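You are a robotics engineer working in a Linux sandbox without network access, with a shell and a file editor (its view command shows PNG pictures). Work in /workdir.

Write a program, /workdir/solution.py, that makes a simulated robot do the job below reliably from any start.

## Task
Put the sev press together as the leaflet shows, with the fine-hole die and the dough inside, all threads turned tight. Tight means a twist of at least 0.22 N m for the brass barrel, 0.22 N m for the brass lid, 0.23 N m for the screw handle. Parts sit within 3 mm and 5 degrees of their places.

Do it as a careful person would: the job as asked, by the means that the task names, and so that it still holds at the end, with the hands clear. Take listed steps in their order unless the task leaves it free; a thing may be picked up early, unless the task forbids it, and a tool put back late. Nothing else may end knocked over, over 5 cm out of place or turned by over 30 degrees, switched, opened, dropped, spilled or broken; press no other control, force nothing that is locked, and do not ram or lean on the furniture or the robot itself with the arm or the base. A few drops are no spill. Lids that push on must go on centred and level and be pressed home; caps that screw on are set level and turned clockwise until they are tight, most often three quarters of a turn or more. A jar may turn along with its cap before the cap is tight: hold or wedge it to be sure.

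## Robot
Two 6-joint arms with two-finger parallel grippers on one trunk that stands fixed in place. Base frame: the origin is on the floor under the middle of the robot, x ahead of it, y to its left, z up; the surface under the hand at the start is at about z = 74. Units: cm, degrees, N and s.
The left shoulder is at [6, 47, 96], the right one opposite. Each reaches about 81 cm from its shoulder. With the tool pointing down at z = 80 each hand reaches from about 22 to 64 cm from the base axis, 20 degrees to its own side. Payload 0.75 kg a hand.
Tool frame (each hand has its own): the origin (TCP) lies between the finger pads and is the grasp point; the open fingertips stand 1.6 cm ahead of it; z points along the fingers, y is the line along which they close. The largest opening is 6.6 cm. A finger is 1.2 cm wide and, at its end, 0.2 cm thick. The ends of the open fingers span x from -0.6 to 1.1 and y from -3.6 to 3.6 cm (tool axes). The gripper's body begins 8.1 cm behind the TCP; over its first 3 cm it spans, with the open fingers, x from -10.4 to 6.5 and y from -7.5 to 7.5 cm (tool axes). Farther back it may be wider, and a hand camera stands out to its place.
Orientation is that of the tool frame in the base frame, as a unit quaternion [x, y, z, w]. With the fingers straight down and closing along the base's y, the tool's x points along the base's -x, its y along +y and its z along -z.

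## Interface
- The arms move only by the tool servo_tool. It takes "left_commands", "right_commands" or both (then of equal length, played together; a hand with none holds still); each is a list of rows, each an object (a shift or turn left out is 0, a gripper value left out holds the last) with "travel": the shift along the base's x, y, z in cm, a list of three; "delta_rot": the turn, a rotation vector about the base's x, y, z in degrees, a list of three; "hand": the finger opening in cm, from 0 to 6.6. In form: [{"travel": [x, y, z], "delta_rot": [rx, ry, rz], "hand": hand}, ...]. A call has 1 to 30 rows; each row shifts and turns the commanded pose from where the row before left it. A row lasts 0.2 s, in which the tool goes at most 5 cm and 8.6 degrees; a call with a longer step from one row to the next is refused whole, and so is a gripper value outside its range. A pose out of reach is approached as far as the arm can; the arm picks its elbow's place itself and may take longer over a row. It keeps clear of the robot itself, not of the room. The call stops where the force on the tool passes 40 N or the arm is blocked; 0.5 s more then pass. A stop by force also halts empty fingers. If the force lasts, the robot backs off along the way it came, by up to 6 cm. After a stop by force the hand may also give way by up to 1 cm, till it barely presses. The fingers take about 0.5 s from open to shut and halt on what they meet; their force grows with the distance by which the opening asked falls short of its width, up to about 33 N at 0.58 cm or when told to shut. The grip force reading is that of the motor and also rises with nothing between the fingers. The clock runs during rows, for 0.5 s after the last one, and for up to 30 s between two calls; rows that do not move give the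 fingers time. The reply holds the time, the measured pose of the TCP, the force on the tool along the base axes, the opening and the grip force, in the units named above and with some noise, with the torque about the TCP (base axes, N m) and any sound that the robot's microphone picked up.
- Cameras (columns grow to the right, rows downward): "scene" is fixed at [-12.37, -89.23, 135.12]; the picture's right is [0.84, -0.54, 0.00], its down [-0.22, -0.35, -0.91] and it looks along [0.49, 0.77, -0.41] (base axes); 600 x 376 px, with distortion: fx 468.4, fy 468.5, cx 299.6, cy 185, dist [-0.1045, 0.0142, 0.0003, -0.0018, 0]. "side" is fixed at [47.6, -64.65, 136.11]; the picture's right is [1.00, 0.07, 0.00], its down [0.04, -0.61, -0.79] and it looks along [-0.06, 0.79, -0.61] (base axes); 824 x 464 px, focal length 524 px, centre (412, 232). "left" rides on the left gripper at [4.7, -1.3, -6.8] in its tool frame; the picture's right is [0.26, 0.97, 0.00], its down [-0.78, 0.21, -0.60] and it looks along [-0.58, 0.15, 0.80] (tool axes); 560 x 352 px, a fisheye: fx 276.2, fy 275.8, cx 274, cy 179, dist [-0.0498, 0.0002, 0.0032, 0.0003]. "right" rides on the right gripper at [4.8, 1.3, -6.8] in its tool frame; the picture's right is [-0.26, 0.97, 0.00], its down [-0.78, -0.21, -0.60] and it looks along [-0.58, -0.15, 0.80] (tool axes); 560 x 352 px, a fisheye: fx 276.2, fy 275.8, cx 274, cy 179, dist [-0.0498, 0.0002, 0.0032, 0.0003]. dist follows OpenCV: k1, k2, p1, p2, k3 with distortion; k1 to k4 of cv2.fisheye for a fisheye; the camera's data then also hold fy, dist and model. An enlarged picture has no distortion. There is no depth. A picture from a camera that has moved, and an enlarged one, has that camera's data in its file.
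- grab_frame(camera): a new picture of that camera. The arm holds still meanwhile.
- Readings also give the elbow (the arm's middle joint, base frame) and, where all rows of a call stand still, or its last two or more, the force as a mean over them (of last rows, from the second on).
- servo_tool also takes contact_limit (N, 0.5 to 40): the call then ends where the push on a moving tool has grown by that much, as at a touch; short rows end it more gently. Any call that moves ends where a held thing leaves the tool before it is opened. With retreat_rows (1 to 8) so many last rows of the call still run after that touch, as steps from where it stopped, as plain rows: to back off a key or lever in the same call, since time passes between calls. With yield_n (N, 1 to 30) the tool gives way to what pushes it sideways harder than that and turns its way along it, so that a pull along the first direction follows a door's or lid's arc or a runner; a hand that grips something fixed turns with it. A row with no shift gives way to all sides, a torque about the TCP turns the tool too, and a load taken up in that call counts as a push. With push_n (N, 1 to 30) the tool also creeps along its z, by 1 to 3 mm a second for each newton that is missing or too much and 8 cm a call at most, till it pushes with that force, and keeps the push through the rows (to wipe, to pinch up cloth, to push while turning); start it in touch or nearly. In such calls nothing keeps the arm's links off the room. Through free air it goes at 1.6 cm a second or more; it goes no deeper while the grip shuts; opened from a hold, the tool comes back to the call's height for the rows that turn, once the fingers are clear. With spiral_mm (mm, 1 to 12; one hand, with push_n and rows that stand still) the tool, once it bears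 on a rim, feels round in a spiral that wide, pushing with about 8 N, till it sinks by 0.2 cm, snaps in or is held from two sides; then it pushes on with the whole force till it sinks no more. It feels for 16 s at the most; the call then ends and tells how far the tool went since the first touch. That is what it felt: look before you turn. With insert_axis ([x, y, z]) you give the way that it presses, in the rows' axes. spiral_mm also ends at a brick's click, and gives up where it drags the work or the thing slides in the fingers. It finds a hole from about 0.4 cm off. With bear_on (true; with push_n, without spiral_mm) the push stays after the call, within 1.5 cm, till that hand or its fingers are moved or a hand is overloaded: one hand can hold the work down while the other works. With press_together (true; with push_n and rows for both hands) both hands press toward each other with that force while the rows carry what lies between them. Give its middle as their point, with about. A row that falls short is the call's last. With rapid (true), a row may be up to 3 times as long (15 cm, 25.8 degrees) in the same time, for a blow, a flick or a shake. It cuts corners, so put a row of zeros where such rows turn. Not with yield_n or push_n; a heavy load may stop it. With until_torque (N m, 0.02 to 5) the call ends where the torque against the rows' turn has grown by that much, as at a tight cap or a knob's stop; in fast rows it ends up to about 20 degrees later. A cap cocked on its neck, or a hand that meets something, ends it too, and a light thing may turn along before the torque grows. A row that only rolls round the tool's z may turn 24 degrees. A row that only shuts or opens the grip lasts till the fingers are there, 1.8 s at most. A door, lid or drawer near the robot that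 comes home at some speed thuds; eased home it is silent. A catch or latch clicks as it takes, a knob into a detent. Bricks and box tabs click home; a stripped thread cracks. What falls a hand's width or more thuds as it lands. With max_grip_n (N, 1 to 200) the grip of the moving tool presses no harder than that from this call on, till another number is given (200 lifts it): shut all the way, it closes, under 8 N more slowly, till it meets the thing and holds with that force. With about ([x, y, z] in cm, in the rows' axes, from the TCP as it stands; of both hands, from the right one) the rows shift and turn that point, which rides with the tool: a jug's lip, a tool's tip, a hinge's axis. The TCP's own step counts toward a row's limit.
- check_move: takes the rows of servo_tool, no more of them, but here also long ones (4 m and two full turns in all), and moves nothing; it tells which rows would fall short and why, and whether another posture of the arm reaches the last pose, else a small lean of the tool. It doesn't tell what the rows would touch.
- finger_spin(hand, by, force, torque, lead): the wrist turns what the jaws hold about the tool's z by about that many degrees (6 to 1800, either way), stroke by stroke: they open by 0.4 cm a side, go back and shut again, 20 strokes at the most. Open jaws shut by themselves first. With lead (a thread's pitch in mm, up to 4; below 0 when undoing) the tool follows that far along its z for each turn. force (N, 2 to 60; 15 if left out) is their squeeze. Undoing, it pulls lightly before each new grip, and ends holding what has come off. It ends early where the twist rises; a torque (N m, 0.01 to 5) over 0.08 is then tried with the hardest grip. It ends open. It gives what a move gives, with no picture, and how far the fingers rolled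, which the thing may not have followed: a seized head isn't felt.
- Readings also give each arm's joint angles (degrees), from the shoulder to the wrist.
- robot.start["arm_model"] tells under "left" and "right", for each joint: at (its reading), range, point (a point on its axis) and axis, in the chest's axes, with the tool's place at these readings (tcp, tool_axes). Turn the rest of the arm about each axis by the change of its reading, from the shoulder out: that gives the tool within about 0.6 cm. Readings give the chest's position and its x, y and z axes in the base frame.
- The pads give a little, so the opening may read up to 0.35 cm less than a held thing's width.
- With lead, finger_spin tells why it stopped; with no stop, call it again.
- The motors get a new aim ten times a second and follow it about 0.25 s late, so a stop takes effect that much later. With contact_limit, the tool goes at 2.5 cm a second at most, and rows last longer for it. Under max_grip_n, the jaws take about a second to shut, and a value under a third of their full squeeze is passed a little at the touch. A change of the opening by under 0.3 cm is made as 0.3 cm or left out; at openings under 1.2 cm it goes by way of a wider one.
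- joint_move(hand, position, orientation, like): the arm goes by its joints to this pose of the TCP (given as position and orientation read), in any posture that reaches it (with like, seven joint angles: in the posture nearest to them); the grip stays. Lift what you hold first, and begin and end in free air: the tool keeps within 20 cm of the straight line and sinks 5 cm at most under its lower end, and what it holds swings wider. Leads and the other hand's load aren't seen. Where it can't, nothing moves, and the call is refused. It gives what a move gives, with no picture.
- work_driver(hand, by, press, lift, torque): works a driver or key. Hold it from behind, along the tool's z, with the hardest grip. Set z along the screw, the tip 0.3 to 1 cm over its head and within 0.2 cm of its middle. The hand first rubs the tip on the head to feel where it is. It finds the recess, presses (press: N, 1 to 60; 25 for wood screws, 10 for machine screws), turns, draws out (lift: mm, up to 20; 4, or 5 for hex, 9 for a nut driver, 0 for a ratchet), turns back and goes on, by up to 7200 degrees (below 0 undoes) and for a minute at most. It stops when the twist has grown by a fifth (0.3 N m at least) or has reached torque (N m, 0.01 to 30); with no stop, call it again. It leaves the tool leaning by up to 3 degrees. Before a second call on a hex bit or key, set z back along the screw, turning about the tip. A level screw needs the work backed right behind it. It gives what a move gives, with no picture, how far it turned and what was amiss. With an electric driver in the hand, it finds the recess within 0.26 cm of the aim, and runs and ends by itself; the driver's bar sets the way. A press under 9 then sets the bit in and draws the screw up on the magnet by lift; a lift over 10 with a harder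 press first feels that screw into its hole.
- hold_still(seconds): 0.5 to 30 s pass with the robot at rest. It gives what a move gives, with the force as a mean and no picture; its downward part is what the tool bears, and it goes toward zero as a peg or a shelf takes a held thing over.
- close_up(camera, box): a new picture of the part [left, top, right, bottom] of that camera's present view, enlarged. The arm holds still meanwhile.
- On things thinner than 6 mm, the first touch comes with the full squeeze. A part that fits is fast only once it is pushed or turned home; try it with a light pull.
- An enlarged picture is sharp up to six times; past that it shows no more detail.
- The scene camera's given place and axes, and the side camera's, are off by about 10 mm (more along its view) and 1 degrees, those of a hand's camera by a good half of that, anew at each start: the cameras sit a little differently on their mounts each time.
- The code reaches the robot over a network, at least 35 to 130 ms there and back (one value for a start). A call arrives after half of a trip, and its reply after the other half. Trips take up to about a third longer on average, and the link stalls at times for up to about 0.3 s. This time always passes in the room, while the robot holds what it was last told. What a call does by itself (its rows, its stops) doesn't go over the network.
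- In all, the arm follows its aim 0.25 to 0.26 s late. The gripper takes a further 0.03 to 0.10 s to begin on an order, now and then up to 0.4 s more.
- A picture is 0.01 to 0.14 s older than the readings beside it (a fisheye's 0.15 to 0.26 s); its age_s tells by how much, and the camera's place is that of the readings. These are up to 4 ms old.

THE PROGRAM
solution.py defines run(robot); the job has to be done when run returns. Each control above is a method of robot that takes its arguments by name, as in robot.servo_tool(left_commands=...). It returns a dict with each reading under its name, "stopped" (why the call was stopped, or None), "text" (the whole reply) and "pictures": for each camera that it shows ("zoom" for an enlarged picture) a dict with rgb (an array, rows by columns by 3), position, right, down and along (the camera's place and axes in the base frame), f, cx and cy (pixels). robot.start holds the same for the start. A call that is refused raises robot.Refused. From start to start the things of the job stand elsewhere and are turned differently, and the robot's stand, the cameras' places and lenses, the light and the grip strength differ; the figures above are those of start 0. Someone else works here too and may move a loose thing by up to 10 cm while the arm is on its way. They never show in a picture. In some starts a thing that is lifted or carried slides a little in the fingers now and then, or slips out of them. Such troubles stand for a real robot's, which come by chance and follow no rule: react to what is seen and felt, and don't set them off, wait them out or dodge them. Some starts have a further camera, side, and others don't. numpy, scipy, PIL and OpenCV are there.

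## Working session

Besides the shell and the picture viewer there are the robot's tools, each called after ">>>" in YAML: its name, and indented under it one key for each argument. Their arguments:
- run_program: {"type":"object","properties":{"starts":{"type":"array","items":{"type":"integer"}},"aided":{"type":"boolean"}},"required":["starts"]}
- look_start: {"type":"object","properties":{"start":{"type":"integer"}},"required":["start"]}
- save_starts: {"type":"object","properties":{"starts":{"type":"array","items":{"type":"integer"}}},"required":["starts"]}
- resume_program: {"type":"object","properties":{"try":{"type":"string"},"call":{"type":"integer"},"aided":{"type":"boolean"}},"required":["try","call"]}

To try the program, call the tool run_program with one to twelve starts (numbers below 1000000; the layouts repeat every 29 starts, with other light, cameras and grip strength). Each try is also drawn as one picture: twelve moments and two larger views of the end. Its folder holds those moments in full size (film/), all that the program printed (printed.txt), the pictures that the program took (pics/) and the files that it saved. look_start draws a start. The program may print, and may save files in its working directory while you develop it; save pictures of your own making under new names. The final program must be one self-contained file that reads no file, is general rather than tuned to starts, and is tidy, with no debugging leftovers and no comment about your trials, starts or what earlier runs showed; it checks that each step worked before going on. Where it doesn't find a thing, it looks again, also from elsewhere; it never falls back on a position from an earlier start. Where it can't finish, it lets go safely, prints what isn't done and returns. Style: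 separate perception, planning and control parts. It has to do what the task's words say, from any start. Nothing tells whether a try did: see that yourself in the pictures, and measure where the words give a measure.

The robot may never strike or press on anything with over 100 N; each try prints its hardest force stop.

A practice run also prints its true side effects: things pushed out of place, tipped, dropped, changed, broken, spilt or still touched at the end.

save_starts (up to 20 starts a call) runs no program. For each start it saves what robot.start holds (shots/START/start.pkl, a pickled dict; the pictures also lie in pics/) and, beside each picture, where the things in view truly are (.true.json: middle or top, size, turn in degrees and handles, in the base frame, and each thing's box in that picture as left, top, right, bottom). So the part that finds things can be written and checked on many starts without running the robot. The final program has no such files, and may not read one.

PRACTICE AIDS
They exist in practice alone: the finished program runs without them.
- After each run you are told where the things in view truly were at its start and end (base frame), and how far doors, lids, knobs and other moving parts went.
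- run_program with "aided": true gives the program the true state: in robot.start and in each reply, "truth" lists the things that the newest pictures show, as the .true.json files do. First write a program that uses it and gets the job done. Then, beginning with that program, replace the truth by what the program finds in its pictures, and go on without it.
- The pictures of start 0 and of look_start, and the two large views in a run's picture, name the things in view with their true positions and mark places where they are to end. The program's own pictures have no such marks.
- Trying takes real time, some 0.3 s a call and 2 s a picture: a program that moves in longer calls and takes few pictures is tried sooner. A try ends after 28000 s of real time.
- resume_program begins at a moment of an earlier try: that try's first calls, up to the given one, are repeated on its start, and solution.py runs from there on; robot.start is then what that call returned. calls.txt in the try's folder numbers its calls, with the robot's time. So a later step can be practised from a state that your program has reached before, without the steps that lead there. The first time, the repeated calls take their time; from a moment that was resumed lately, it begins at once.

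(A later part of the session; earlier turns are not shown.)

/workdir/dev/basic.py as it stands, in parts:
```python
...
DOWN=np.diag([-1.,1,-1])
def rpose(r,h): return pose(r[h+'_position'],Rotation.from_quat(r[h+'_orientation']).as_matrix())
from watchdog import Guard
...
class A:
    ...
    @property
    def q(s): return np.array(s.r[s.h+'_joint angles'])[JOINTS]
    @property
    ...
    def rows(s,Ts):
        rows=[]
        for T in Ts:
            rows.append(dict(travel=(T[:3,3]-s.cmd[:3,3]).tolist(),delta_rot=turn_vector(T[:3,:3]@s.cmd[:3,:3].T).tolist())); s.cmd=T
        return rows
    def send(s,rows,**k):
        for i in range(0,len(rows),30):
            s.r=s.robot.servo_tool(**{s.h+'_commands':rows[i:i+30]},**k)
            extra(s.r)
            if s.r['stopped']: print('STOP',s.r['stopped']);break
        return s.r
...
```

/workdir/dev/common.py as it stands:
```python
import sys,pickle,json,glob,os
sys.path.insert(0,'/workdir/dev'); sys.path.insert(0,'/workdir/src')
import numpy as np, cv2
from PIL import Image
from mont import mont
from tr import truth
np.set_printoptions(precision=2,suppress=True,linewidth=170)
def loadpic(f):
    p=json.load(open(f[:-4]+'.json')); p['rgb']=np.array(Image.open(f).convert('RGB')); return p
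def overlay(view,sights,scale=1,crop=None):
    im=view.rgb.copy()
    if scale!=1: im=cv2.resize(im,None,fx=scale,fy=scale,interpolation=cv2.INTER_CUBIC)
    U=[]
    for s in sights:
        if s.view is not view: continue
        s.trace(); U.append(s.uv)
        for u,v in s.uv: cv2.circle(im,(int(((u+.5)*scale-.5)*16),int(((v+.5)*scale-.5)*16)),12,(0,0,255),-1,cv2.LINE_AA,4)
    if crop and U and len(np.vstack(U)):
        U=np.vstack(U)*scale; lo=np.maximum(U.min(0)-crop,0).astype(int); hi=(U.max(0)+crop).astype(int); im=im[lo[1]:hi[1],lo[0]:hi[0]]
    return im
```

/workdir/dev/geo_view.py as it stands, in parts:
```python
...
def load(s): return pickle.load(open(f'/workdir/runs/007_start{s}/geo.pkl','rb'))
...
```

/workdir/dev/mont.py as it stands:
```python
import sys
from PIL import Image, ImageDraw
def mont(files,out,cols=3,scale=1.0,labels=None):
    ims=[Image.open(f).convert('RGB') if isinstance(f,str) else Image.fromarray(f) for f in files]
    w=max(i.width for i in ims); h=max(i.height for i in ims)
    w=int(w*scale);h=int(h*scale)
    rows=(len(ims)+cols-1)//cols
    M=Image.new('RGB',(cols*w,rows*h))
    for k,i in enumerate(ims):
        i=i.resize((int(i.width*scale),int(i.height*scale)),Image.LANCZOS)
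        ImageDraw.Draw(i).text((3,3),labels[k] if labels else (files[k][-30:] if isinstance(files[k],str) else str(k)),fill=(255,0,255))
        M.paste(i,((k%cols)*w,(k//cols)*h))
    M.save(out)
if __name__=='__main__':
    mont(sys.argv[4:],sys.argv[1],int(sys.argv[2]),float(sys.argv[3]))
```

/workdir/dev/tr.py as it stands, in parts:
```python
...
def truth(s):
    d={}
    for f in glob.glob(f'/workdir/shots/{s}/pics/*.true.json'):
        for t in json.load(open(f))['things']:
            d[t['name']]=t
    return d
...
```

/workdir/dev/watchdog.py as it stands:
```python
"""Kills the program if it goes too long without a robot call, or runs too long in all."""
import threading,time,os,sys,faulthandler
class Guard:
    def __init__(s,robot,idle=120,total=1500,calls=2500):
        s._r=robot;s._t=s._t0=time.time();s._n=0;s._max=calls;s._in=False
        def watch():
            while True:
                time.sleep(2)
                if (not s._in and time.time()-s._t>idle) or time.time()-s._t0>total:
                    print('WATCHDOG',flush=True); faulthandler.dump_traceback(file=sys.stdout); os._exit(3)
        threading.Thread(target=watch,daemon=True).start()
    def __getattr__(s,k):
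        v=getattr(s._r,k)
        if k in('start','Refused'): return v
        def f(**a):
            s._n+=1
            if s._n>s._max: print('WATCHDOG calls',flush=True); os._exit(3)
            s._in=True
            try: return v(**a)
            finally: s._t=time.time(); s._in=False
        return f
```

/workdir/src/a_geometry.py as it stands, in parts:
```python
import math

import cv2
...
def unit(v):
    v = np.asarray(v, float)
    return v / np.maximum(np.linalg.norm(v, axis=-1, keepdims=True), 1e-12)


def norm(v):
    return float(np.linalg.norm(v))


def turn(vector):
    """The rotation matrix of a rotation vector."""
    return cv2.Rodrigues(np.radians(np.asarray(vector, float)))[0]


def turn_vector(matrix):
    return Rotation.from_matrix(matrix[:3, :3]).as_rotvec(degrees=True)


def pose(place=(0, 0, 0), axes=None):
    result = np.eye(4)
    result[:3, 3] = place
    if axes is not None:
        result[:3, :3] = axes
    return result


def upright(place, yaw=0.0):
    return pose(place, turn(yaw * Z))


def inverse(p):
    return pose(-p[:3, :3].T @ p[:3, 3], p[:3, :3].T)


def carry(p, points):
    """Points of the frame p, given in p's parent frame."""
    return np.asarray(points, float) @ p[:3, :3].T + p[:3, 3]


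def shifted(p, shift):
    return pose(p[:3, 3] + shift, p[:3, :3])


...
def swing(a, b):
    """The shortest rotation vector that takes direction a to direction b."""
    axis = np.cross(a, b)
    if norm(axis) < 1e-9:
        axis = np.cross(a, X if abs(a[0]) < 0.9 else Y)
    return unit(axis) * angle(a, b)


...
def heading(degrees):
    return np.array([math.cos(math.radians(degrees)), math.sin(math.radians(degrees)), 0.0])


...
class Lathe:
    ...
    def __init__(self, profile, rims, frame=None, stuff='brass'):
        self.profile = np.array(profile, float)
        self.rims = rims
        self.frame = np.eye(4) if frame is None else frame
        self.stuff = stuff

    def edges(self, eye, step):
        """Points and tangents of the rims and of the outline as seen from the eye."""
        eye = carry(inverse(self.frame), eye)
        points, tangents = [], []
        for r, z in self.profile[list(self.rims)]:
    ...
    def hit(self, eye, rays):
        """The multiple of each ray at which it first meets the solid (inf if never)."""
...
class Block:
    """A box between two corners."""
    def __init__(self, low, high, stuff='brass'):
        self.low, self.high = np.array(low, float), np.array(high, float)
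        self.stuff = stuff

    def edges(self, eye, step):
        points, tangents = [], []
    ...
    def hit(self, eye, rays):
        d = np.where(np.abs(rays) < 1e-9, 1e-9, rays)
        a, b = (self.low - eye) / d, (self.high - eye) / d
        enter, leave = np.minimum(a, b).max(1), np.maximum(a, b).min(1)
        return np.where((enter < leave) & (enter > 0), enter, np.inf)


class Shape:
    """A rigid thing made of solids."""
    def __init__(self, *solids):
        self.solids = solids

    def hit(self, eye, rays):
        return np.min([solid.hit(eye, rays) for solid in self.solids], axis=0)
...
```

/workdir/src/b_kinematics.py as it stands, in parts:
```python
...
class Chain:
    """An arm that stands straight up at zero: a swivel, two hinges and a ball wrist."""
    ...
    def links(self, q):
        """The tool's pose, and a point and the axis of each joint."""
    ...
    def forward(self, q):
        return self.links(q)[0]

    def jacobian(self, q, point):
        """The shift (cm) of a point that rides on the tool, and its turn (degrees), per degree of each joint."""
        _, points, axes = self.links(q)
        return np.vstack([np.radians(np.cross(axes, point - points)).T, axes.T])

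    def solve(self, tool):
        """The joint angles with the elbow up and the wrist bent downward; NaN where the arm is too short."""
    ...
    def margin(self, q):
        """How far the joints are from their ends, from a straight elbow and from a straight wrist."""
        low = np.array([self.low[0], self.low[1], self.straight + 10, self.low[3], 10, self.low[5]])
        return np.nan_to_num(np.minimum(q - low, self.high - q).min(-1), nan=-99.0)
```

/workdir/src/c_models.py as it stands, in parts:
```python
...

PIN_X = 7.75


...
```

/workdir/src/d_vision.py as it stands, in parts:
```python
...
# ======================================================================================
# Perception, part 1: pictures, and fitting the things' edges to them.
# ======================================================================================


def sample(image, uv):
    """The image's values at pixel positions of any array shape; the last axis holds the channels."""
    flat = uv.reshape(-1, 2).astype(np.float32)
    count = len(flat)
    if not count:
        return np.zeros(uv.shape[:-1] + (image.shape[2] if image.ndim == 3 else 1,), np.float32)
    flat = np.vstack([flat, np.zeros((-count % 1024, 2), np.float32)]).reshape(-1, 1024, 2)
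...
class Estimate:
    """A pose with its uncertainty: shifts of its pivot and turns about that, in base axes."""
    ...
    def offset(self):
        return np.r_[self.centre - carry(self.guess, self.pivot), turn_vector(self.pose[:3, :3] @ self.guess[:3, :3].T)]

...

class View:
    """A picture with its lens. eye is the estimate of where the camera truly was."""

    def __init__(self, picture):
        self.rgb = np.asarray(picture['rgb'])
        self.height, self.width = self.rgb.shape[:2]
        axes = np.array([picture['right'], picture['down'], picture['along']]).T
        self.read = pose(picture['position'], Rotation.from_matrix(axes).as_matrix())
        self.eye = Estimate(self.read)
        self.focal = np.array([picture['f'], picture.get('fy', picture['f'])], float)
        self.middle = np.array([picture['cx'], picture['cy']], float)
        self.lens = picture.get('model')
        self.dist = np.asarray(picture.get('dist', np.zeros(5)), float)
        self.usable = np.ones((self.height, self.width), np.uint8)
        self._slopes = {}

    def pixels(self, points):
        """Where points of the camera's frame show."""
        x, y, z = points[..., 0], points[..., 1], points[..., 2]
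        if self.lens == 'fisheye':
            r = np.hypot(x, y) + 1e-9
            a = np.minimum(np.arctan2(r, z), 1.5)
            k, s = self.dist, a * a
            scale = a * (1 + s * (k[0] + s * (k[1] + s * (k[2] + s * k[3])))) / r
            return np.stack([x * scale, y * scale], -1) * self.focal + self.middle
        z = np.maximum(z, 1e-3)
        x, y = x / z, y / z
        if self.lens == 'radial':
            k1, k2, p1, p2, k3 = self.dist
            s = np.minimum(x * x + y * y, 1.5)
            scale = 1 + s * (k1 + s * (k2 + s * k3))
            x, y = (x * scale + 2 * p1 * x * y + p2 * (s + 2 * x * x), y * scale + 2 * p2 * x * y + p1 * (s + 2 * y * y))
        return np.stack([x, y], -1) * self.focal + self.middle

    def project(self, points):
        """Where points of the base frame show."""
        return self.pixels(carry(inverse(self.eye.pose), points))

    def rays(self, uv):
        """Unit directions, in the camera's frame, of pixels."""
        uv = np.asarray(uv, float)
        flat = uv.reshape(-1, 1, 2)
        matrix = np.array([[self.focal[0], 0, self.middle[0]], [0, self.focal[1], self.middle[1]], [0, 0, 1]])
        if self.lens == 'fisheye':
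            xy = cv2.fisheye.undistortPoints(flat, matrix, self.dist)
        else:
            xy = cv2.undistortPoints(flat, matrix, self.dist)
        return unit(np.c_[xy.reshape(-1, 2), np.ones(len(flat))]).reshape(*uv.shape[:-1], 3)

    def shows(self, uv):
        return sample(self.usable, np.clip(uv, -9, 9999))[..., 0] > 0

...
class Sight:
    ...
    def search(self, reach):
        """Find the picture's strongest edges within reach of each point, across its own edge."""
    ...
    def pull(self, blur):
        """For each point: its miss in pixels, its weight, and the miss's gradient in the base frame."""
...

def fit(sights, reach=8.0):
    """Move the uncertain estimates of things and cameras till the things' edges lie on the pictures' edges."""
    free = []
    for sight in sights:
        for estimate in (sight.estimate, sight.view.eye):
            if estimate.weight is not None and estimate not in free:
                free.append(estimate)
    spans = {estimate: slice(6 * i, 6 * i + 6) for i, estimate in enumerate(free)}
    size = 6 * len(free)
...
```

```bash
cd /workdir; python - <<'EOF'
s=open('src/d_vision.py').read()
s=s.replace('''class View:
    """A picture with its lens. eye is the estimate of where the camera truly was."""
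''','''class Calibration:
    """What an arm's readings miss: an offset of each joint, and of the hand camera on its mount."""

    def __init__(self, chain, mount):
        self.chain, self.mount = chain, mount
        self.offset = np.zeros(12)
        self.weight = np.diag(1 / np.array([2.5] * 6 + [0.4] * 3 + [0.6] * 3) ** 2)
        self.covariance = np.linalg.inv(self.weight)

    def step(self, change):
        self.offset = self.offset + change

    def camera(self, reading):
        return self.chain.forward(reading + self.offset[:6]) @ self.mount @ pose(self.offset[6:9], turn(self.offset[9:]))

    def gradient(self, reading):
        """The camera's shift and turn per unit of each offset."""
        camera = self.camera(reading)
        return np.c_[self.chain.jacobian(reading + self.offset[:6], camera[:3, 3]), np.kron(np.eye(2), camera[:3, :3])]


class View:
    """A picture with its lens. eye is the estimate of where the camera truly was."""
''')
s=s.replace('''    def __init__(self, picture):
        self.rgb = np.asarray(picture['rgb'])
        self.height, self.width = self.rgb.shape[:2]
        axes = np.array([picture['right'], picture['down'], picture['along']]).T
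        self.read = pose(picture['position'], Rotation.from_matrix(axes).as_matrix())
        self.eye = Estimate(self.read)
''','''    def __init__(self, picture, calibration, reading):
        self.rgb = np.asarray(picture['rgb'])
        self.height, self.width = self.rgb.shape[:2]
        self.calibration, self.reading = calibration, reading
        self.eye = Estimate(calibration.camera(reading))
''')
s=s.replace('''        self.usable = np.ones((self.height, self.width), np.uint8)
        self._slopes = {}
''','''        self.usable = self._clear_of_fingers()
        self._slopes = {}

    def _clear_of_fingers(self):
        smooth = cv2.GaussianBlur(self.rgb, (0, 0), 1.5).astype(int)
        dark = (smooth.max(2) < 85) & (smooth.max(2) - smooth.min(2) < 18)
        dark = cv2.morphologyEx(dark.astype(np.uint8), cv2.MORPH_OPEN, np.ones((7, 7), np.uint8))
        return np.pad(1 - cv2.dilate(dark, np.ones((9, 9), np.uint8))[2:-2, 2:-2], 2)

    @property
    def tool(self):
        return self.calibration.chain.forward(self.reading + self.calibration.offset[:6])
''')
a=s.index('def fit(sights'); 
s=s[:a]+'''def fit(sights, reach=8.0, calibrate=False):
    """Move the uncertain estimates of things and cameras till the things' edges lie on the pictures' edges.
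    With calibrate, each camera is tied to its arm's calibration, which is fitted as well."""
    views = list(dict.fromkeys(sight.view for sight in sights))
    free = [sight.estimate for sight in sights] + [view.eye for view in views]
    free += [view.calibration for view in views if calibrate]
    spans, size = {}, 0
    for estimate in free:
        if estimate.weight is not None and estimate not in spans:
            spans[estimate] = np.arange(size, size + len(estimate.weight))
            size += len(estimate.weight)
    ties = {view.eye: view for view in views if calibrate}
    for stage in [reach / 2 ** i for i in range(4) if reach / 2 ** i > 4] + [4.0, 3.0]:
        for sight in sights:
            sight.search(stage)
        for blur in np.geomspace(stage / 2, max(stage / 5, 0.8), 5):
            matrix, vector = np.zeros((size, size)), np.zeros(size)
            for estimate, span in spans.items():
                rows = np.eye(len(span))
                if estimate in ties:
                    calibration, reading = ties[estimate].calibration, ties[estimate].reading
                    estimate.guess = calibration.camera(reading)
                    rows, span = np.c_[rows, -calibration.gradient(reading)], np.r_[span, spans[calibration]]
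                matrix[np.ix_(span, span)] += rows.T @ estimate.weight @ rows
                vector[span] -= rows.T @ estimate.weight @ estimate.offset
            for sight in sights:
                world, miss, weight, gradient = sight.pull(blur)
                moved = [(e, sign) for e, sign in ((sight.estimate, 1), (sight.view.eye, -1)) if e in spans]
                if moved:
                    rows = np.hstack([sign * np.c_[gradient, np.radians(np.cross(world - e.centre, gradient))]
                                      for e, sign in moved])
                    span = np.concatenate([spans[e] for e, _ in moved])
                    weight = weight / (EDGE_SLACK * blur) ** 2
                    matrix[np.ix_(span, span)] += rows.T @ (rows * weight[:, None])
                    vector[span] += rows.T @ (miss * weight)
            change = np.linalg.solve(matrix, vector)
            for estimate, span in spans.items():
                estimate.step(change[span])
    covariance = np.linalg.inv(matrix)
    for estimate, span in spans.items():
        estimate.covariance = covariance[np.ix_(span, span)]


def agreement(sights):
    """The share of the sights' edge points that lie on an edge of their picture."""
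    counts = np.array([len(sight.points) for sight in sights])
    return float(counts @ [sight.agreement for sight in sights] / max(counts.sum(), 30))
'''
s=s.replace('''# Perception, part 1: pictures, and fitting the things' edges to them.
# ======================================================================================
''','''# Perception, part 1: pictures, and fitting the things' edges to them.
# ======================================================================================

EDGE_SLACK = 2.5


def camera_pose(picture):
    axes = np.array([picture['right'], picture['down'], picture['along']]).T
    return pose(picture['position'], Rotation.from_matrix(axes).as_matrix())
''')
a=s.index('    def pixels(self, points):'); b=s.index('    def project(self, points):')
s=s[:a]+'''    def pixels(self, points):
        """Where points of the camera's frame show."""
        x, y, z = points[..., 0], points[..., 1], points[..., 2]
        r = np.hypot(x, y) + 1e-9
        a = np.minimum(np.arctan2(r, z), 1.5)
        k, s = self.dist, a * a
        scale = a * (1 + s * (k[0] + s * (k[1] + s * (k[2] + s * k[3])))) / r
        return np.stack([x * scale, y * scale], -1) * self.focal + self.middle

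'''+s[b:]
a=s.index('    def rays(self, uv):'); b=s.index('    def shows(self, uv):')
s=s[:a]+s[b:]
s=s.replace('''        self.lens = picture.get('model')
        self.dist = np.asarray(picture.get('dist', np.zeros(5)), float)
''','''        self.dist = np.asarray(picture['dist'], float)
''').replace("picture.get('fy', picture['f'])","picture['fy']").replace("A picture with its lens.","A hand camera's picture with its fisheye lens.")
open('src/d_vision.py','w').write(s)
EOF
cat > src/g_control.py <<'EOF'
from d_vision import *  # DEV

# ======================================================================================
# Control: one arm, moved along paths of true joint angles.
# ======================================================================================

OPEN = 6.6
DEAD_BAND = np.array([0.22, 0.55, 0.38, 0.08, 0.06, 0.22])   # degrees by which a moving joint trails its aim
STIFFNESS = np.array([0.7, 1.8, 2.2, 0.4, 0.7, 0.18])        # N m per degree


def steps_between(poses):
    """The shifts and the rotation vectors from each pose to the next."""
    turns = poses[1:, :3, :3] @ np.swapaxes(poses[:-1, :3, :3], 1, 2)
    return np.diff(poses[:, :3, 3], axis=0), Rotation.from_matrix(turns).as_rotvec(degrees=True)


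class Arm:
    def __init__(self, robot, side):
        self.robot, self.side = robot, side
        self.chain = Chain(robot.start, side)
        self._read(robot.start)
        mount = inverse(self.chain.forward(self.reading)) @ camera_pose(robot.start['pictures'][side])
        self.calibration = Calibration(self.chain, mount)
        self.aim = self.reading.copy()
        self.way = np.zeros(6)

    def _match(self, tool, turn_noise):
        """Refine the coarse joint readings by the reading of the tool's pose."""
        have = self.chain.forward(self.reading)
        noise = np.array([0.005] * 3 + [turn_noise] * 3)
        miss = np.r_[tool[:3, 3] - have[:3, 3], turn_vector(tool @ inverse(have))] / noise
        rows = self.chain.jacobian(self.reading, have[:3, 3]) / noise[:, None]
        self.reading = self.reading + np.linalg.solve(rows.T @ rows + np.eye(6) / 0.05 ** 2, rows.T @ miss)

    def _read(self, reply):
        side = self.side
        self.reading = np.array(reply[side + '_joint angles'], float)[JOINTS]
        self._match(pose(reply[side + '_position'], Rotation.from_quat(reply[side + '_orientation']).as_matrix()), 0.05)
        self.opening = float(reply[side + '_opening'])
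        self.force, self.torque = np.array(reply[side + '_contact_force']), np.array(reply[side + '_torque'])
        self.stopped, self.text = reply['stopped'], reply['text']

    @property
    def q(self):
        return self.reading + self.calibration.offset[:6]

    @property
    def tool(self):
        return self.chain.forward(self.q)

    def look(self):
        picture = self.robot.grab_frame(camera=self.side)['pictures'][self.side]
        self._match(camera_pose(picture) @ inverse(self.calibration.mount), 0.01)
        return View(picture, self.calibration, self.reading.copy())

    def send(self, aims, rest=1, hand=None, **options):
        """Take the command through these joint angles, one a row. Tells whether all rows ran."""
        rows, marks = [], [self.aim]
        for aim in aims:
            shift, spin = steps_between(self.chain.forward(np.array([marks[-1], aim])))
            parts = int(max(norm(shift) / 4.5, norm(spin) / 8.0) / (2.8 if options.get('rapid') else 1)) + 1
            marks += list(np.linspace(marks[-1], aim, parts + 1)[1:])
        marks += [marks[-1]] * rest
        for shift, spin in zip(*steps_between(self.chain.forward(np.array(marks)))):
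            rows.append({'travel': shift.round(5).tolist(), 'delta_rot': spin.round(5).tolist()})
        if hand is not None:
            rows[0]['hand'] = float(hand)
        for first in range(0, len(rows), 30):
            self._read(self.robot.servo_tool(**{self.side + '_commands': rows[first:first + 30]}, **options))
            self.aim = marks[min(first + 30, len(rows))]
            if self.stopped or norm(self.aim - self.reading) > 20:
                self.aim, self.way = self.reading.copy(), np.zeros(6)
                return False
        return True

    def _lead(self, goals):
        """The aims that bring the joints to these true angles, given how far they trail now."""
        middle = self.aim - self.q - DEAD_BAND * self.way
        aims, turned_at = [], self.q
        for goal in goals:
            moved = np.abs(goal - turned_at) > 0.06
            self.way = np.where(moved, np.sign(goal - turned_at), self.way)
            turned_at = np.where(moved, goal, turned_at)
            aims.append(goal + middle + DEAD_BAND * self.way)
        return aims

    def follow(self, path, pace=1.0, **options):
        """Go along a path of joint angles, easing in and out. A pace of 1 is 17 cm or 35 degrees a second."""
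        path = np.vstack([self.q, path])
        shift, spin = steps_between(self.chain.forward(path))
        spans = np.maximum(np.linalg.norm(shift, axis=1) / 3.4, np.linalg.norm(spin, axis=1) / 7.0) / pace
        times = np.r_[0, np.cumsum(spans + 1e-6)]
        pieces = int(times[-1] / 23) + 1
        for piece in range(pieces):
            count = int(times[-1] / pieces) + 2
            speed = np.minimum(1, np.minimum(np.arange(count) + 1, count - np.arange(count)) / 2)
            at = (piece + np.cumsum(speed) / speed.sum()) * times[-1] / pieces
            goals = np.stack([np.interp(at, times, joint) for joint in path.T], 1)
            if not self.send(self._lead(goals), **options):
                return False
        return True

    def settle(self, goal, point=(0, 0, 0), within=0.1, tries=6):
        """Work against the joints' friction till the point of the tool stands where it does at the goal pose."""
        target = carry(goal, point)
        for _ in range(tries):
            here = carry(self.tool, point)
            miss = target - here
            tilt = turn_vector(goal @ inverse(self.tool))
            if norm(miss[:2]) < within and abs(miss[2]) < within + 0.1 and norm(tilt) < 1.0:
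                break
            rows = self.chain.jacobian(self.q, here)
            if abs(miss[2]) < within + 0.1 and norm(miss[:2]) < 0.3 and norm(tilt) < 0.8:
                change = np.zeros(6)
                change[3:5] = np.linalg.solve(rows[:2, 3:5].T @ rows[:2, 3:5] + 0.004 * np.eye(2), rows[:2, 3:5].T @ miss[:2])
            else:
                change = np.linalg.solve(rows.T @ rows + 1e-3 * np.eye(6), rows.T @ np.r_[miss, tilt])
            if not self.send(self._lead([self.q + change])):
                break
        return norm((target - carry(self.tool, point))[:2])

    def grip(self, opening, force=200):
        return self.send([self.aim], hand=opening, max_grip_n=force)
EOF
cat > dev/devkit.py <<'EOF'
import sys,pickle,time
sys.path.insert(0,'/workdir/src'); sys.path.insert(0,'/workdir/dev')
from watchdog import Guard
import numpy as np
np.set_printoptions(precision=2,suppress=True,linewidth=170)
class Spy(Guard):
    """Guard + prints odd reply text + keeps the truth."""
    def __init__(s,robot,**k):
        Guard.__init__(s,robot,**k); s.T={}; s._note(robot.start); s.now=0
    def _note(s,r):
        for t in r.get('truth',[]) or []: s.T[t['name']]=t
        s.now=r.get('time',getattr(s,'__dict__').get('now',0))
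    def __getattr__(s,k):
        f=Guard.__getattr__(s,k)
        if k in('start','Refused'): return f
        def g(**a):
            r=f(**a); s._note(r)
            if k not in('grab_frame','close_up'):
                ls=[l for l in r['text'].split('\n') if l and not l.startswith(('time','left_','right_','chest')) and 'joints allow' not in l]
                if ls: print('   TEXT',s._n,ls)
            return r
        return g
EOF
cat > solution.py <<'EOF'
import sys; sys.path.insert(0,'/workdir/dev')
from devkit import *
from g_control import *
DOWN=np.diag([-1.,1,-1])
def run(robot):
    robot=Spy(robot,total=900)
    print(type(robot.start.get('truth')),str(robot.start.get('truth'))[:300])
    a=Arm(robot,'right'); rng=np.random.default_rng(0)
    for k in range(14):
        d=rng.uniform(35,56) if k%2 else rng.uniform(50,57); az=rng.uniform(20,55); tilt=rng.choice([0,0,30])
        P=pose(a.chain.shoulder*[1,1,0]+heading(az)*d+[0,0,rng.uniform(92,98)],turn(az*Z)@turn(-tilt*Y)@turn(rng.uniform(-90,90)*Z)@DOWN)
        q=a.chain.solve(np.array([shifted(P,z*Z) for z in (3,2,1,0)]))
        if a.chain.margin(q).min()<0: continue
        a.follow(q[:1]); e0=a.tool[:3,3]-P[:3,3]-3*Z; a.follow(q[1:],0.4); e=[a.tool[:3,3]-P[:3,3]]; n=robot._n
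        for i in range(6):
            m=robot._n; a.settle(P,within=.06,tries=1)
            if m==robot._n: break
            e.append(a.tool[:3,3]-P[:3,3])
        print(round(d),tilt,e0,'|',*e,turn_vector(a.tool@inverse(P)))
EOF
```

```text
(no output)
```

>>> run_program:
  starts: [24]
  aided: true

```text
start 24: the program ran to its end; ended at 91 s after 58 calls; force stops 0; side effects: none; picture: runs/014_start24/film.png
truly, at the start (base frame, cm): press stand middle [36.4, -5.0, 77.2], turned -71.0 degrees; catch dish middle [38.8, 22.6, 76.3], turned -90.0 degrees; brass yoke middle [50.3, 19.1, 76.2], turned -90.0 degrees; fine-hole die middle [23.2, 27.0, 75.4], turned -13.0 degrees; dough roll middle [45.7, -43.9, 76.8], turned 26.0 degrees; brass piston middle [36.6, -27.4, 76.7], turned -89.0 degrees; brass barrel middle [45.1, -32.9, 78.0], turned -139.0 degrees; brass lid middle [36.1, -36.9, 77.0], turned -89.0 degrees; screw handle middle [25.9, -27.9, 76.2], turned 120.0 degrees; barrel board middle [37.2, -32.4, 76.1], turned -89.0 degrees; star die middle [27.5, 15.0, 75.7], turned -90.0 degrees; napkin middle [35.6, -67.9, 75.5], its own corners [[38.2, -65.4, 74.0], [42.6, -71.4, 75.9], [37.0, -81.0, 74.1], [24.5, -58.9, 74.1]], 38% lying open; die board middle [39.3, 19.1, 74.5], turned -90.0 degrees
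truly, at the end (base frame, cm): press stand middle [36.4, -5.0, 77.2], turned -71.0 degrees; catch dish middle [38.8, 22.6, 76.3], turned -90.0 degrees; brass yoke middle [50.3, 19.1, 76.2], turned -90.0 degrees; fine-hole die middle [23.2, 27.0, 75.4], turned -13.0 degrees; dough roll middle [45.7, -43.9, 76.8], turned 26.0 degrees; brass piston middle [36.6, -27.4, 76.7], turned -89.0 degrees; brass barrel middle [45.1, -32.9, 78.0], turned -139.0 degrees; brass lid middle [36.1, -36.9, 77.0], turned -89.0 degrees; screw handle middle [25.9, -27.9, 76.2], turned 120.0 degrees; barrel board middle [37.2, -32.4, 76.1], turned -89.0 degrees; star die middle [27.5, 15.0, 75.7], turned -90.0 degrees; die board middle [39.3, 19.1, 74.5], turned -90.0 degrees; leaflet middle [68.8, -10.4, 87.3], turned -90.0 degrees; napkin middle [35.6, -67.9, 75.5], its own corners [[38.2, -65.4, 74.0], [42.6, -71.4, 75.9], [37.0, -81.0, 74.1], [24.5, -58.9, 74.1]], 38% lying open
<class 'list'> [{'name': 'press stand', 'centre': [36.4, -5.0, 77.2], 'size': [19.0, 12.5, 6.4], 'yaw': -71.0, 'tilt': 0, 'foot_top_z': [74.0, 80.4]}, {'name': 'catch dish', 'centre': [38.8, 22.6, 76.3], 'size': [11.8, 11.8, 2.7], 'yaw': -90.0, 'tilt': 0, 'foot_top_z': [75.0, 77.7]}, {'name': 'brass yoke', 'centre
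54 0 [ 0.07 -0.09 -0.97] | [-0.22 -0.13 -0.79] [0.04 0.03 0.26] [0.   0.03 0.22] [-0.03  0.03  0.25] [0.04 0.03 0.11] [-0.02  0.09 -0.29]
54 0 [ 0.16  0.13 -0.64] | [-0.07 -0.1   0.32] [-0.01 -0.03  0.37] [-0.03 -0.   -0.18] [-0.07  0.05 -0.28] [ 0.04  0.05 -0.08] [ 0.05  0.05 -0.04] [ 0.1  -0.06  0.3 ] [-0.05 -0.4  -0.4 ]
57 30 [-0.15 -0.07 -0.16] | [ 0.07 -0.05  0.37] [-0.13 -0.01 -0.11] [ 0.02  0.01 -0.13] [-0.36 -0.41  0.26]
50 0 [-0.03  0.26 -0.04] | [0.09 0.04 0.27] [-0.    0.03 -0.18] [-0.03 -0.09 -0.14] [ 0.02  0.1  -0.06] [ 0.06  0.   -0.06] [-0.16 -0.12 -0.18]
52 0 [-0.   -0.15  0.27] | [-0.04 -0.01 -0.1 ] [-0.07 -0.18  0.17]
49 0 [-0.04 -0.11 -0.16] | [-0.04  0.03  0.01] [ 0.2  -0.24  0.28]
57 30 [ 0.03  0.09 -0.19] | [-0.03 -0.02  0.4 ] [ 0.04 -0.03 -0.05] [ 0.22 -0.3  -0.05]
38 0 [0.09 0.09 0.53] | [-0.16 -0.14  0.07] [-0.04  0.01  0.01] [ 0.14 -0.17 -0.07]
53 0 [ 0.01 -0.1  -0.64] | [0.13 0.14 0.14] [-0.05 -0.07  0.04] [ 0.05  0.08 -0.1 ] [-0.07 -0.05 -0.16] [-0.02  0.07 -0.18] [-0.01  0.09 -0.08] [0.02 0.   0.02] [-0.02 -0.11 -0.1 ]
42 30 [-0.07 -0.01  0.61] | [-0.01 -0.05  0.04] [ 0.11  0.11 -0.48]
56 30 [-0.04  0.   -0.55] | [-0.02  0.05  0.13] [-0.13 -0.26  0.46]
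52 0 [ 0.38 -0.13 -0.23] | [-0.03 -0.   -0.16] [-0.25  0.15 -0.37]
52 30 [-0.33 -0.11  0.21] | [ 0.08 -0.07  0.18] [ 0.02 -0.1  -0.09] [-0.07  0.05 -0.13] [-0.11  0.09 -0.27] [-0.02 -0.01 -0.14] [-0.1   0.12  0.07]
36 0 [0.19 0.12 0.53] | [-0.06 -0.09 -0.08] [-0.09 -0.08 -0.13] [ 0.    0.01 -0.14] [ 0.25  0.22 -0.19]
```

```bash
cd /workdir; cat > src/f_plan.py <<'EOF'
from d_vision import *  # DEV

# ======================================================================================
# Planning: room for the hand, routes, places to look from and ways to hold a part.
# ======================================================================================

OPEN = 6.6
DOWN = np.diag([-1.0, 1.0, -1.0])
FREE_SIGHT = unit([0.0, -0.25, 1.0])   # a ray of the hand camera that passes clear of the fingers


def _skin(low, high, step):
    """Points on the faces of a box."""
    axes = [np.linspace(a, b, int(abs(b - a) / step) + 2) for a, b in zip(low, high)]
    points = np.stack(np.meshgrid(*axes), -1).reshape(-1, 3)
    return points[((points == low) | (points == high)).any(1)]


HAND_BODY = np.vstack([_skin((-3.5, -7.5, -12), (3.2, 7.5, -8.1), 1.8), _skin((3.2, -2.8, -9), (6.5, 2.8, -6), 1.8),
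                       _skin((-11.5, -2.8, -16), (-3.5, 2.8, -8.6), 2.2), _skin((-3, -3, -23), (3, 3, -12), 3.0)])


def hand_points(opening, shut_to=None):
    """Points on the hand, and the room that each should have. With shut_to, the fingers' whole sweep."""
    fingers = []
    for z in (1.6, 1.1, 0.5, -0.2, -1.0, -2.0, -3.5, -5.0, -6.5):
        left, right, thick = (np.interp(z, (-7, -3.5, 1.6), ends) for ends in ((-2.9, -2.9, -0.4), (2.9, 2.9, 0.9), (2.8, 2.5, 0.25)))
        inner = (opening if shut_to is None else shut_to) / 2
        for y in np.linspace(inner, opening / 2 + thick, 2 if shut_to is None else 3):
            fingers += [(x, side * y, z) for x in np.linspace(left, right, 3 if z > 0 else 5) for side in (-1, 1)]
    points = np.vstack([fingers, HAND_BODY])
    return points, np.interp(points[:, 2], (-8, -2, 1.6), (1.0, 0.45, 0.2))


class Terrain:
    """The height of what stands on the table, and how much room points have over and beside it."""

    CELL, CORNER, CELLS = 0.25, np.array([0.0, -85.0]), (400, 680)
    ROOMS = (0.0, 0.25, 0.5, 1.0, 2.0, 3.0)

    def __init__(self, things):
        self.height = np.full(self.CELLS, TABLE, np.float32)
        for shape, place in things:
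            corners = carry(place, shape.corners)
            low, high = self._cells(corners.min(0) - 0.3), self._cells(corners.max(0) + 0.3)
            span = np.s_[low[0]:high[0] + 1, low[1]:high[1] + 1]
            ground = np.mgrid[span].transpose(1, 2, 0) * self.CELL + self.CORNER
            eye = place[:3, 3] + 2000 * Z
            rays = np.c_[ground.reshape(-1, 2), np.full(ground[..., 0].size, TABLE)] - eye
            share = np.minimum(shape.hit(carry(inverse(place), eye), rays @ place[:3, :3]), 1)
            self.height[span] = np.maximum(self.height[span], (eye[2] + share * rays[:, 2]).reshape(ground.shape[:2]))
        discs = [cv2.getStructuringElement(cv2.MORPH_ELLIPSE, (2 * round(room / self.CELL) + 1,) * 2) for room in self.ROOMS]
        self.grown = np.stack([cv2.dilate(self.height, disc) for disc in discs], -1)

    def _cells(self, points):
        return np.clip(np.round((points[..., :2] - self.CORNER) / self.CELL), 0, np.array(self.CELLS) - 1).astype(int)

    def under(self, points):
        cells = self._cells(np.asarray(points))
        return self.height[cells[..., 0], cells[..., 1]]

    def room(self, points):
        cells = self._cells(points)
        return np.minimum(points[..., 2:].astype(np.float32) - self.grown[cells[..., 0], cells[..., 1]], self.ROOMS).max(-1)

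    def spare(self, chain, q, points, needs):
        """The least room, beyond what it needs, of any point of the hand or the forearm in each posture."""
        tool, joints, _ = chain.links(q)
        world = points @ np.swapaxes(tool[..., :3, :3], -1, -2) + tool[..., None, :3, 3]
        forearm = joints[..., 2:3, :] + np.linspace(0, 1, 8)[:, None] * (joints[..., 3:4, :] - joints[..., 2:3, :])
        return np.minimum((self.room(world) - needs).min(-1), self.room(forearm - 3 * Z).min(-1) - 1)


def straight(chain, start, goal):
    """The joint angles along a straight move between two poses, or None if it leaves the arm's range."""
    shift, spin = goal[:3, 3] - start[:3, 3], turn_vector(goal @ inverse(start))
    shares = np.linspace(0, 1, int(max(norm(shift) / 0.7, norm(spin) / 3)) + 2)[1:]
    path = chain.solve(np.array([pose(start[:3, 3] + s * shift, turn(s * spin) @ start[:3, :3]) for s in shares]))
    sound = chain.margin(path).min() > -6 and (len(path) < 2 or np.abs(np.diff(path, axis=0)).max() < 60)
    return path if sound else None


def route(chain, start, goal, terrain, points, needs):
    """A path of joint angles that keeps clear of the terrain, as low as it can; None if there is none."""
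    def raised(q, by):
        tool = chain.forward(q)
        wrist = chain.links(q - by * np.eye(6)[1])[1][3]
        lifted = chain.solve(pose(wrist + chain.hand * tool[:3, 2], tool[:3, :3]))
        return lifted if chain.margin(lifted) > -4 and np.abs(lifted - q).max() < 70 else q - by * np.eye(6)[1]

    ends = terrain.spare(chain, np.array([start, goal]), points, needs)
    lifts = sorted(((a, b) for a in (0, 4, 8, 14, 22, 32) for b in (0, 4, 8, 14, 22, 32)), key=sum)
    for first, last in lifts:
        marks = [start, raised(start, first), raised(goal, last), goal]
        path = np.vstack([np.linspace(a, b, int(np.abs(b - a).max() / 1.5) + 2)[1:] for a, b in zip(marks, marks[1:])])
        away = [np.abs(path - end).max(1) * 0.12 + spare - 0.3 for end, spare in zip((start, goal), ends)]
        if (terrain.spare(chain, path, points, needs) >= np.minimum(np.minimum(*away), 1.2)).all():
            return path
    return None


def viewpoints(calibration, target, distance, terrain, points, needs):
    """Postures in which the hand camera sees the target from above, with the camera's poses."""
    chain = calibration.chain
    back = inverse(calibration.mount)
    tools = []
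    for lean, around in [(0, 0)] + [(lean, a) for lean in (15, 30, 45, 58) for a in range(0, 360, 30)]:
        ray = turn(lean * heading(around)) @ -Z
        axes = turn(swing(FREE_SIGHT, ray))
        tools += [pose(target - distance * ray, turn(roll * ray) @ axes) @ back for roll in range(0, 360, 30)]
    q = chain.solve(np.array(tools))
    q = q[chain.margin(q) > 8]
    q = q[terrain.spare(chain, q, points, needs) > 1.5]
    return q, chain.forward(q) @ calibration.mount
EOF
python - <<'EOF'
import re
s=open('/workdir/src/a_geometry.py').read()
s=s.replace('''        self.stuff = stuff

    def edges(self, eye, step):
        """Points and tangents of the rims''','''        self.stuff = stuff
        r, z = self.profile[:, 0].max(), self.profile[:, 1]
        self.corners = carry(self.frame, list(itertools.product((-r, r), (-r, r), (z.min(), z.max()))))

    def edges(self, eye, step):
        """Points and tangents of the rims''')
s=s.replace('''        self.low, self.high = np.array(low, float), np.array(high, float)
        self.stuff = stuff
''','''        self.low, self.high = np.array(low, float), np.array(high, float)
        self.stuff = stuff
        self.corners = np.array(list(itertools.product(*zip(low, high))), float)
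''')
s=s.replace('''        self.solids = solids
''','''        self.solids = solids
        self.corners = np.vstack([solid.corners for solid in solids])
''').replace("import math\n","import itertools\nimport math\n")
open('/workdir/src/a_geometry.py','w').write(s)
s=open('/workdir/src/c_models.py').read()
s=s.replace("PIN_X = 7.75\n","TABLE = 74.0\nPIN_X = 7.75\n")
open('/workdir/src/c_models.py','w').write(s)
s=open('/workdir/src/g_control.py').read()
s=s.replace("from d_vision import *","from f_plan import *").replace("OPEN = 6.6\n","")
open('/workdir/src/g_control.py','w').write(s)
EOF
timeout 100 python - <<'EOF'
import sys; sys.path.insert(0,'/workdir/dev')
from common import *
for s in range(29):
    t=truth(s); st=t['press stand']['centre']; 
    l=t.get('leaflet'); print(s,st[:2],t['press stand']['yaw'],None if l is None else (np.array(l['centre'][:2])-st[:2],l['yaw'],l['size']),[k for k in t if k not in truth(0)], np.array(t['die board']['centre'][:2])-st[:2],np.array(t['barrel board']['centre'][:2])-st[:2])
EOF
```

```text
0 [46.2, 11.8] -67.0 (array([29.,  3.]), -91.0, [42.0, 19.3, 26.5]) [] [-5.  24.8] [ -3.7 -23.8]
1 [50.7, -5.9] -95.0 None [] [-4.1 23.8] [ -3.2 -26.1]
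2 [40.3, -1.2] -84.0 (array([25.7, -1.9]), -86.0, [42.0, 19.3, 26.5]) [] [-1.8 25.2] [ -2.8 -25.8]
3 [48.5, 8.0] -90.0 None [] [-1.  25.4] [ -1. -25.]
4 [48.6, 5.1] -83.0 None [] [-0.1 23.9] [ -1.1 -27.1]
5 [43.2, -4.9] -84.0 None [] [-0.8 23.2] [ -0.7 -27.8]
6 [43.7, 9.5] -111.0 (array([26.7,  0.6]), -91.0, [42.0, 19.3, 26.5]) [] [-0.2 24.5] [ -1.2 -26.5]
7 [39.4, 5.5] -84.0 (array([30.3, -3.8]), -81.0, [42.0, 19.3, 26.5]) ['napkin'] [-0.9 23.5] [ -1.9 -27.5]
8 [47.3, 12.3] -121.0 (array([25.2,  4.5]), -86.0, [42.0, 19.3, 26.5]) [] [-4.4 27.1] [ -5.2 -24.7]
9 [41.4, -3.4] -101.0 None ['napkin'] [-2.9 27.4] [ -3.9 -23.6]
10 [45.7, 11.8] -90.0 (array([31.9,  3.5]), -94.0, [42.0, 19.3, 26.5]) [] [ 0.6 24.8] [  1.8 -23.8]
11 [37.8, 5.9] -89.0 (array([30.7,  0.1]), -90.0, [42.0, 19.3, 26.5]) [] [ 0.9 28.3] [ -0.3 -22.9]
12 [43.6, 0.1] -83.0 None [] [-2.3 24.1] [ -1.1 -27.1]
13 [47.7, -1.3] -89.0 None [] [ 0.6 23.8] [ -0.2 -25.7]
14 [44.9, -8.2] -86.0 (array([29.2,  4.4]), -81.0, [42.0, 19.3, 26.5]) [] [-3.5 27. ] [ -2.4 -23.8]
15 [50.2, 14.3] -89.0 None [] [-2.1 24.2] [ -3.  -26.6]
16 [38.5, 8.0] -90.0 (array([29.9,  3.3]), -92.0, [42.0, 19.3, 26.5]) [] [ 0.3 25.8] [ -1. -25.]
17 [35.2, 5.3] -87.0 (array([32.9,  1. ]), -86.0, [42.0, 19.3, 26.5]) [] [ 3.  28.5] [  2.3 -22.3]
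18 [35.9, 7.4] -83.0 (array([30. , -0.4]), -84.0, [42.0, 19.3, 26.5]) ['napkin'] [ 1.5 26.5] [  1.4 -24.8]
19 [56.0, -0.4] -87.0 None [] [-2.2 28.9] [ -4.2 -22.4]
20 [39.8, 14.1] -99.0 (array([25.7, -1.1]), -90.0, [42.0, 19.3, 26.5]) [] [-3.2 24.9] [ -2.3 -26.1]
21 [51.7, -3.1] -102.0 None [] [-4.1 25.3] [ -4.2 -23.9]
22 [37.9, 10.7] -84.0 (array([30.2,  1.2]), -86.0, [42.0, 19.3, 26.5]) [] [ 0.6 23.3] [ -0.4 -27.7]
23 [42.7, 0.6] -98.0 (array([31.1,  5. ]), -83.0, [42.0, 19.3, 26.5]) ['napkin'] [ 0.8 28.4] [  0.1 -22.8]
24 [36.4, -5.0] -71.0 None ['napkin'] [ 2.9 24.1] [  0.8 -27.4]
25 [40.9, 1.5] -106.0 None [] [ 0.7 27.3] [  1.6 -23.5]
26 [56.8, 0.6] -96.0 None ['napkin'] [-5.1 28.1] [ -4.3 -22.6]
27 [44.0, -2.2] -91.0 (array([26.6, -0.4]), -91.0, [42.0, 19.3, 26.5]) ['napkin'] [-1.6 25.8] [ -1.7 -24.9]
28 [40.0, -2.6] -102.0 (array([33.5,  0.5]), -81.0, [42.0, 19.3, 26.5]) ['napkin'] [ 2.1 25.3] [  2.1 -24.8]
```

```bash
cd /workdir; timeout 60 python - <<'EOF'
import pickle,numpy as np
np.set_printoptions(precision=1,suppress=True)
for h in('left','right'):
    P=np.array([pickle.load(open(f'shots/{s}/start.pkl','rb'))[h+'_position'] for s in range(29)]); Q=np.array([pickle.load(open(f'shots/{s}/start.pkl','rb'))[h+'_joint angles'] for s in range(29)])
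    print(h,P.min(0),P.max(0),Q.min(0),Q.max(0))
EOF
cat > solution.py <<'EOF'
import sys; sys.path.insert(0,'/workdir/dev')
from devkit import *
from g_control import *
SURVEY=((0,0,30,25,0,0),(0,0,28,20,20,100),(-12,12,28,5,0,140),(0,25,30,0,0,60),(-8,40,28,0,0,0),(14,38,30,25,0,-40),(12,18,28,25,0,-90),(0,25,28,-20,0,-150),(0,0,28,20,-20,-100),(0,0,38,45,0,-20))
def run(robot):
    robot=Spy(robot,total=1500)
    arms={h:Arm(robot,h) for h in('left','right')}; data=[]
    def shot(a):
        pic=robot.grab_frame(camera=a.side)['pictures'][a.side]
        a._match(camera_pose(pic)@inverse(a.calibration.mount),0.01); data.append((a.side,a.reading.copy(),pic))
    def park(a,T):
        s=1 if a.side=='left' else -1
        a.follow(route(a.chain,a.q,a.chain.solve(pose((28,47*s,104),DOWN)),T,*hand_points(OPEN)))
    T0=Terrain([]); park(arms['right'],T0); a=arms['left']
    a.follow([a.chain.solve(pose((33,12,104),DOWN))],rest=2); shot(a)
    S=np.array(robot.T['press stand']['centre'])+np.r_[np.random.uniform(-2,2,2),-2]
    T=Terrain([(Shape(Block((-25,-60,0),(20,60,8))),upright((S[0],S[1],74))),(Shape(Block((0,-30,0),(3,30,33))),pose((S[0]+14,S[1],74),turn(33*Y)))])
    for h,s in(('left',1),('right',-1)):
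        a=arms[h]
        for dx,dy,d,lean,side,roll in SURVEY:
            tg=S+[dx,dy*s,0]; q,C=viewpoints(a.calibration,tg,d,T,*hand_points(OPEN))
            if not len(q): print('none',h,dx,dy); continue
            out=unit((tg-a.chain.shoulder)*[1,1,0]); want=turn(lean*np.cross(out,Z)+side*s*out)@-Z
            cost=np.degrees(np.arccos(np.clip(unit(tg-C[:,:3,3])@want,-1,1)))/15+np.abs(q[:,5]-roll)/30
            p=route(a.chain,a.q,q[cost.argmin()],T,*hand_points(OPEN))
            if p is None: print('no route',h,dx,dy); continue
            a.follow(p,rest=2); shot(a)
        park(a,T)
    pickle.dump((data,robot.T,{k:v for k,v in robot.start.items()}),open('survey.pkl','wb'))
    print(len(data))
EOF
```

```text
left [27.1  2.3 97.2] [ 43.6  31.1 108.2] [25.9 -2.1  0.  39.8 -0.1 79.8 25.7] [ 62.9  34.3   0.   94.    0.1 107.3  62.7]
right [ 27.4 -43.5  97.5] [ 42.5  -4.4 108.2] [ 6.7 -8.6  0.  55.9 -0.1 78.4  6.5] [ 62.2  26.9   0.  109.7   0.1 103.1  61.7]
```

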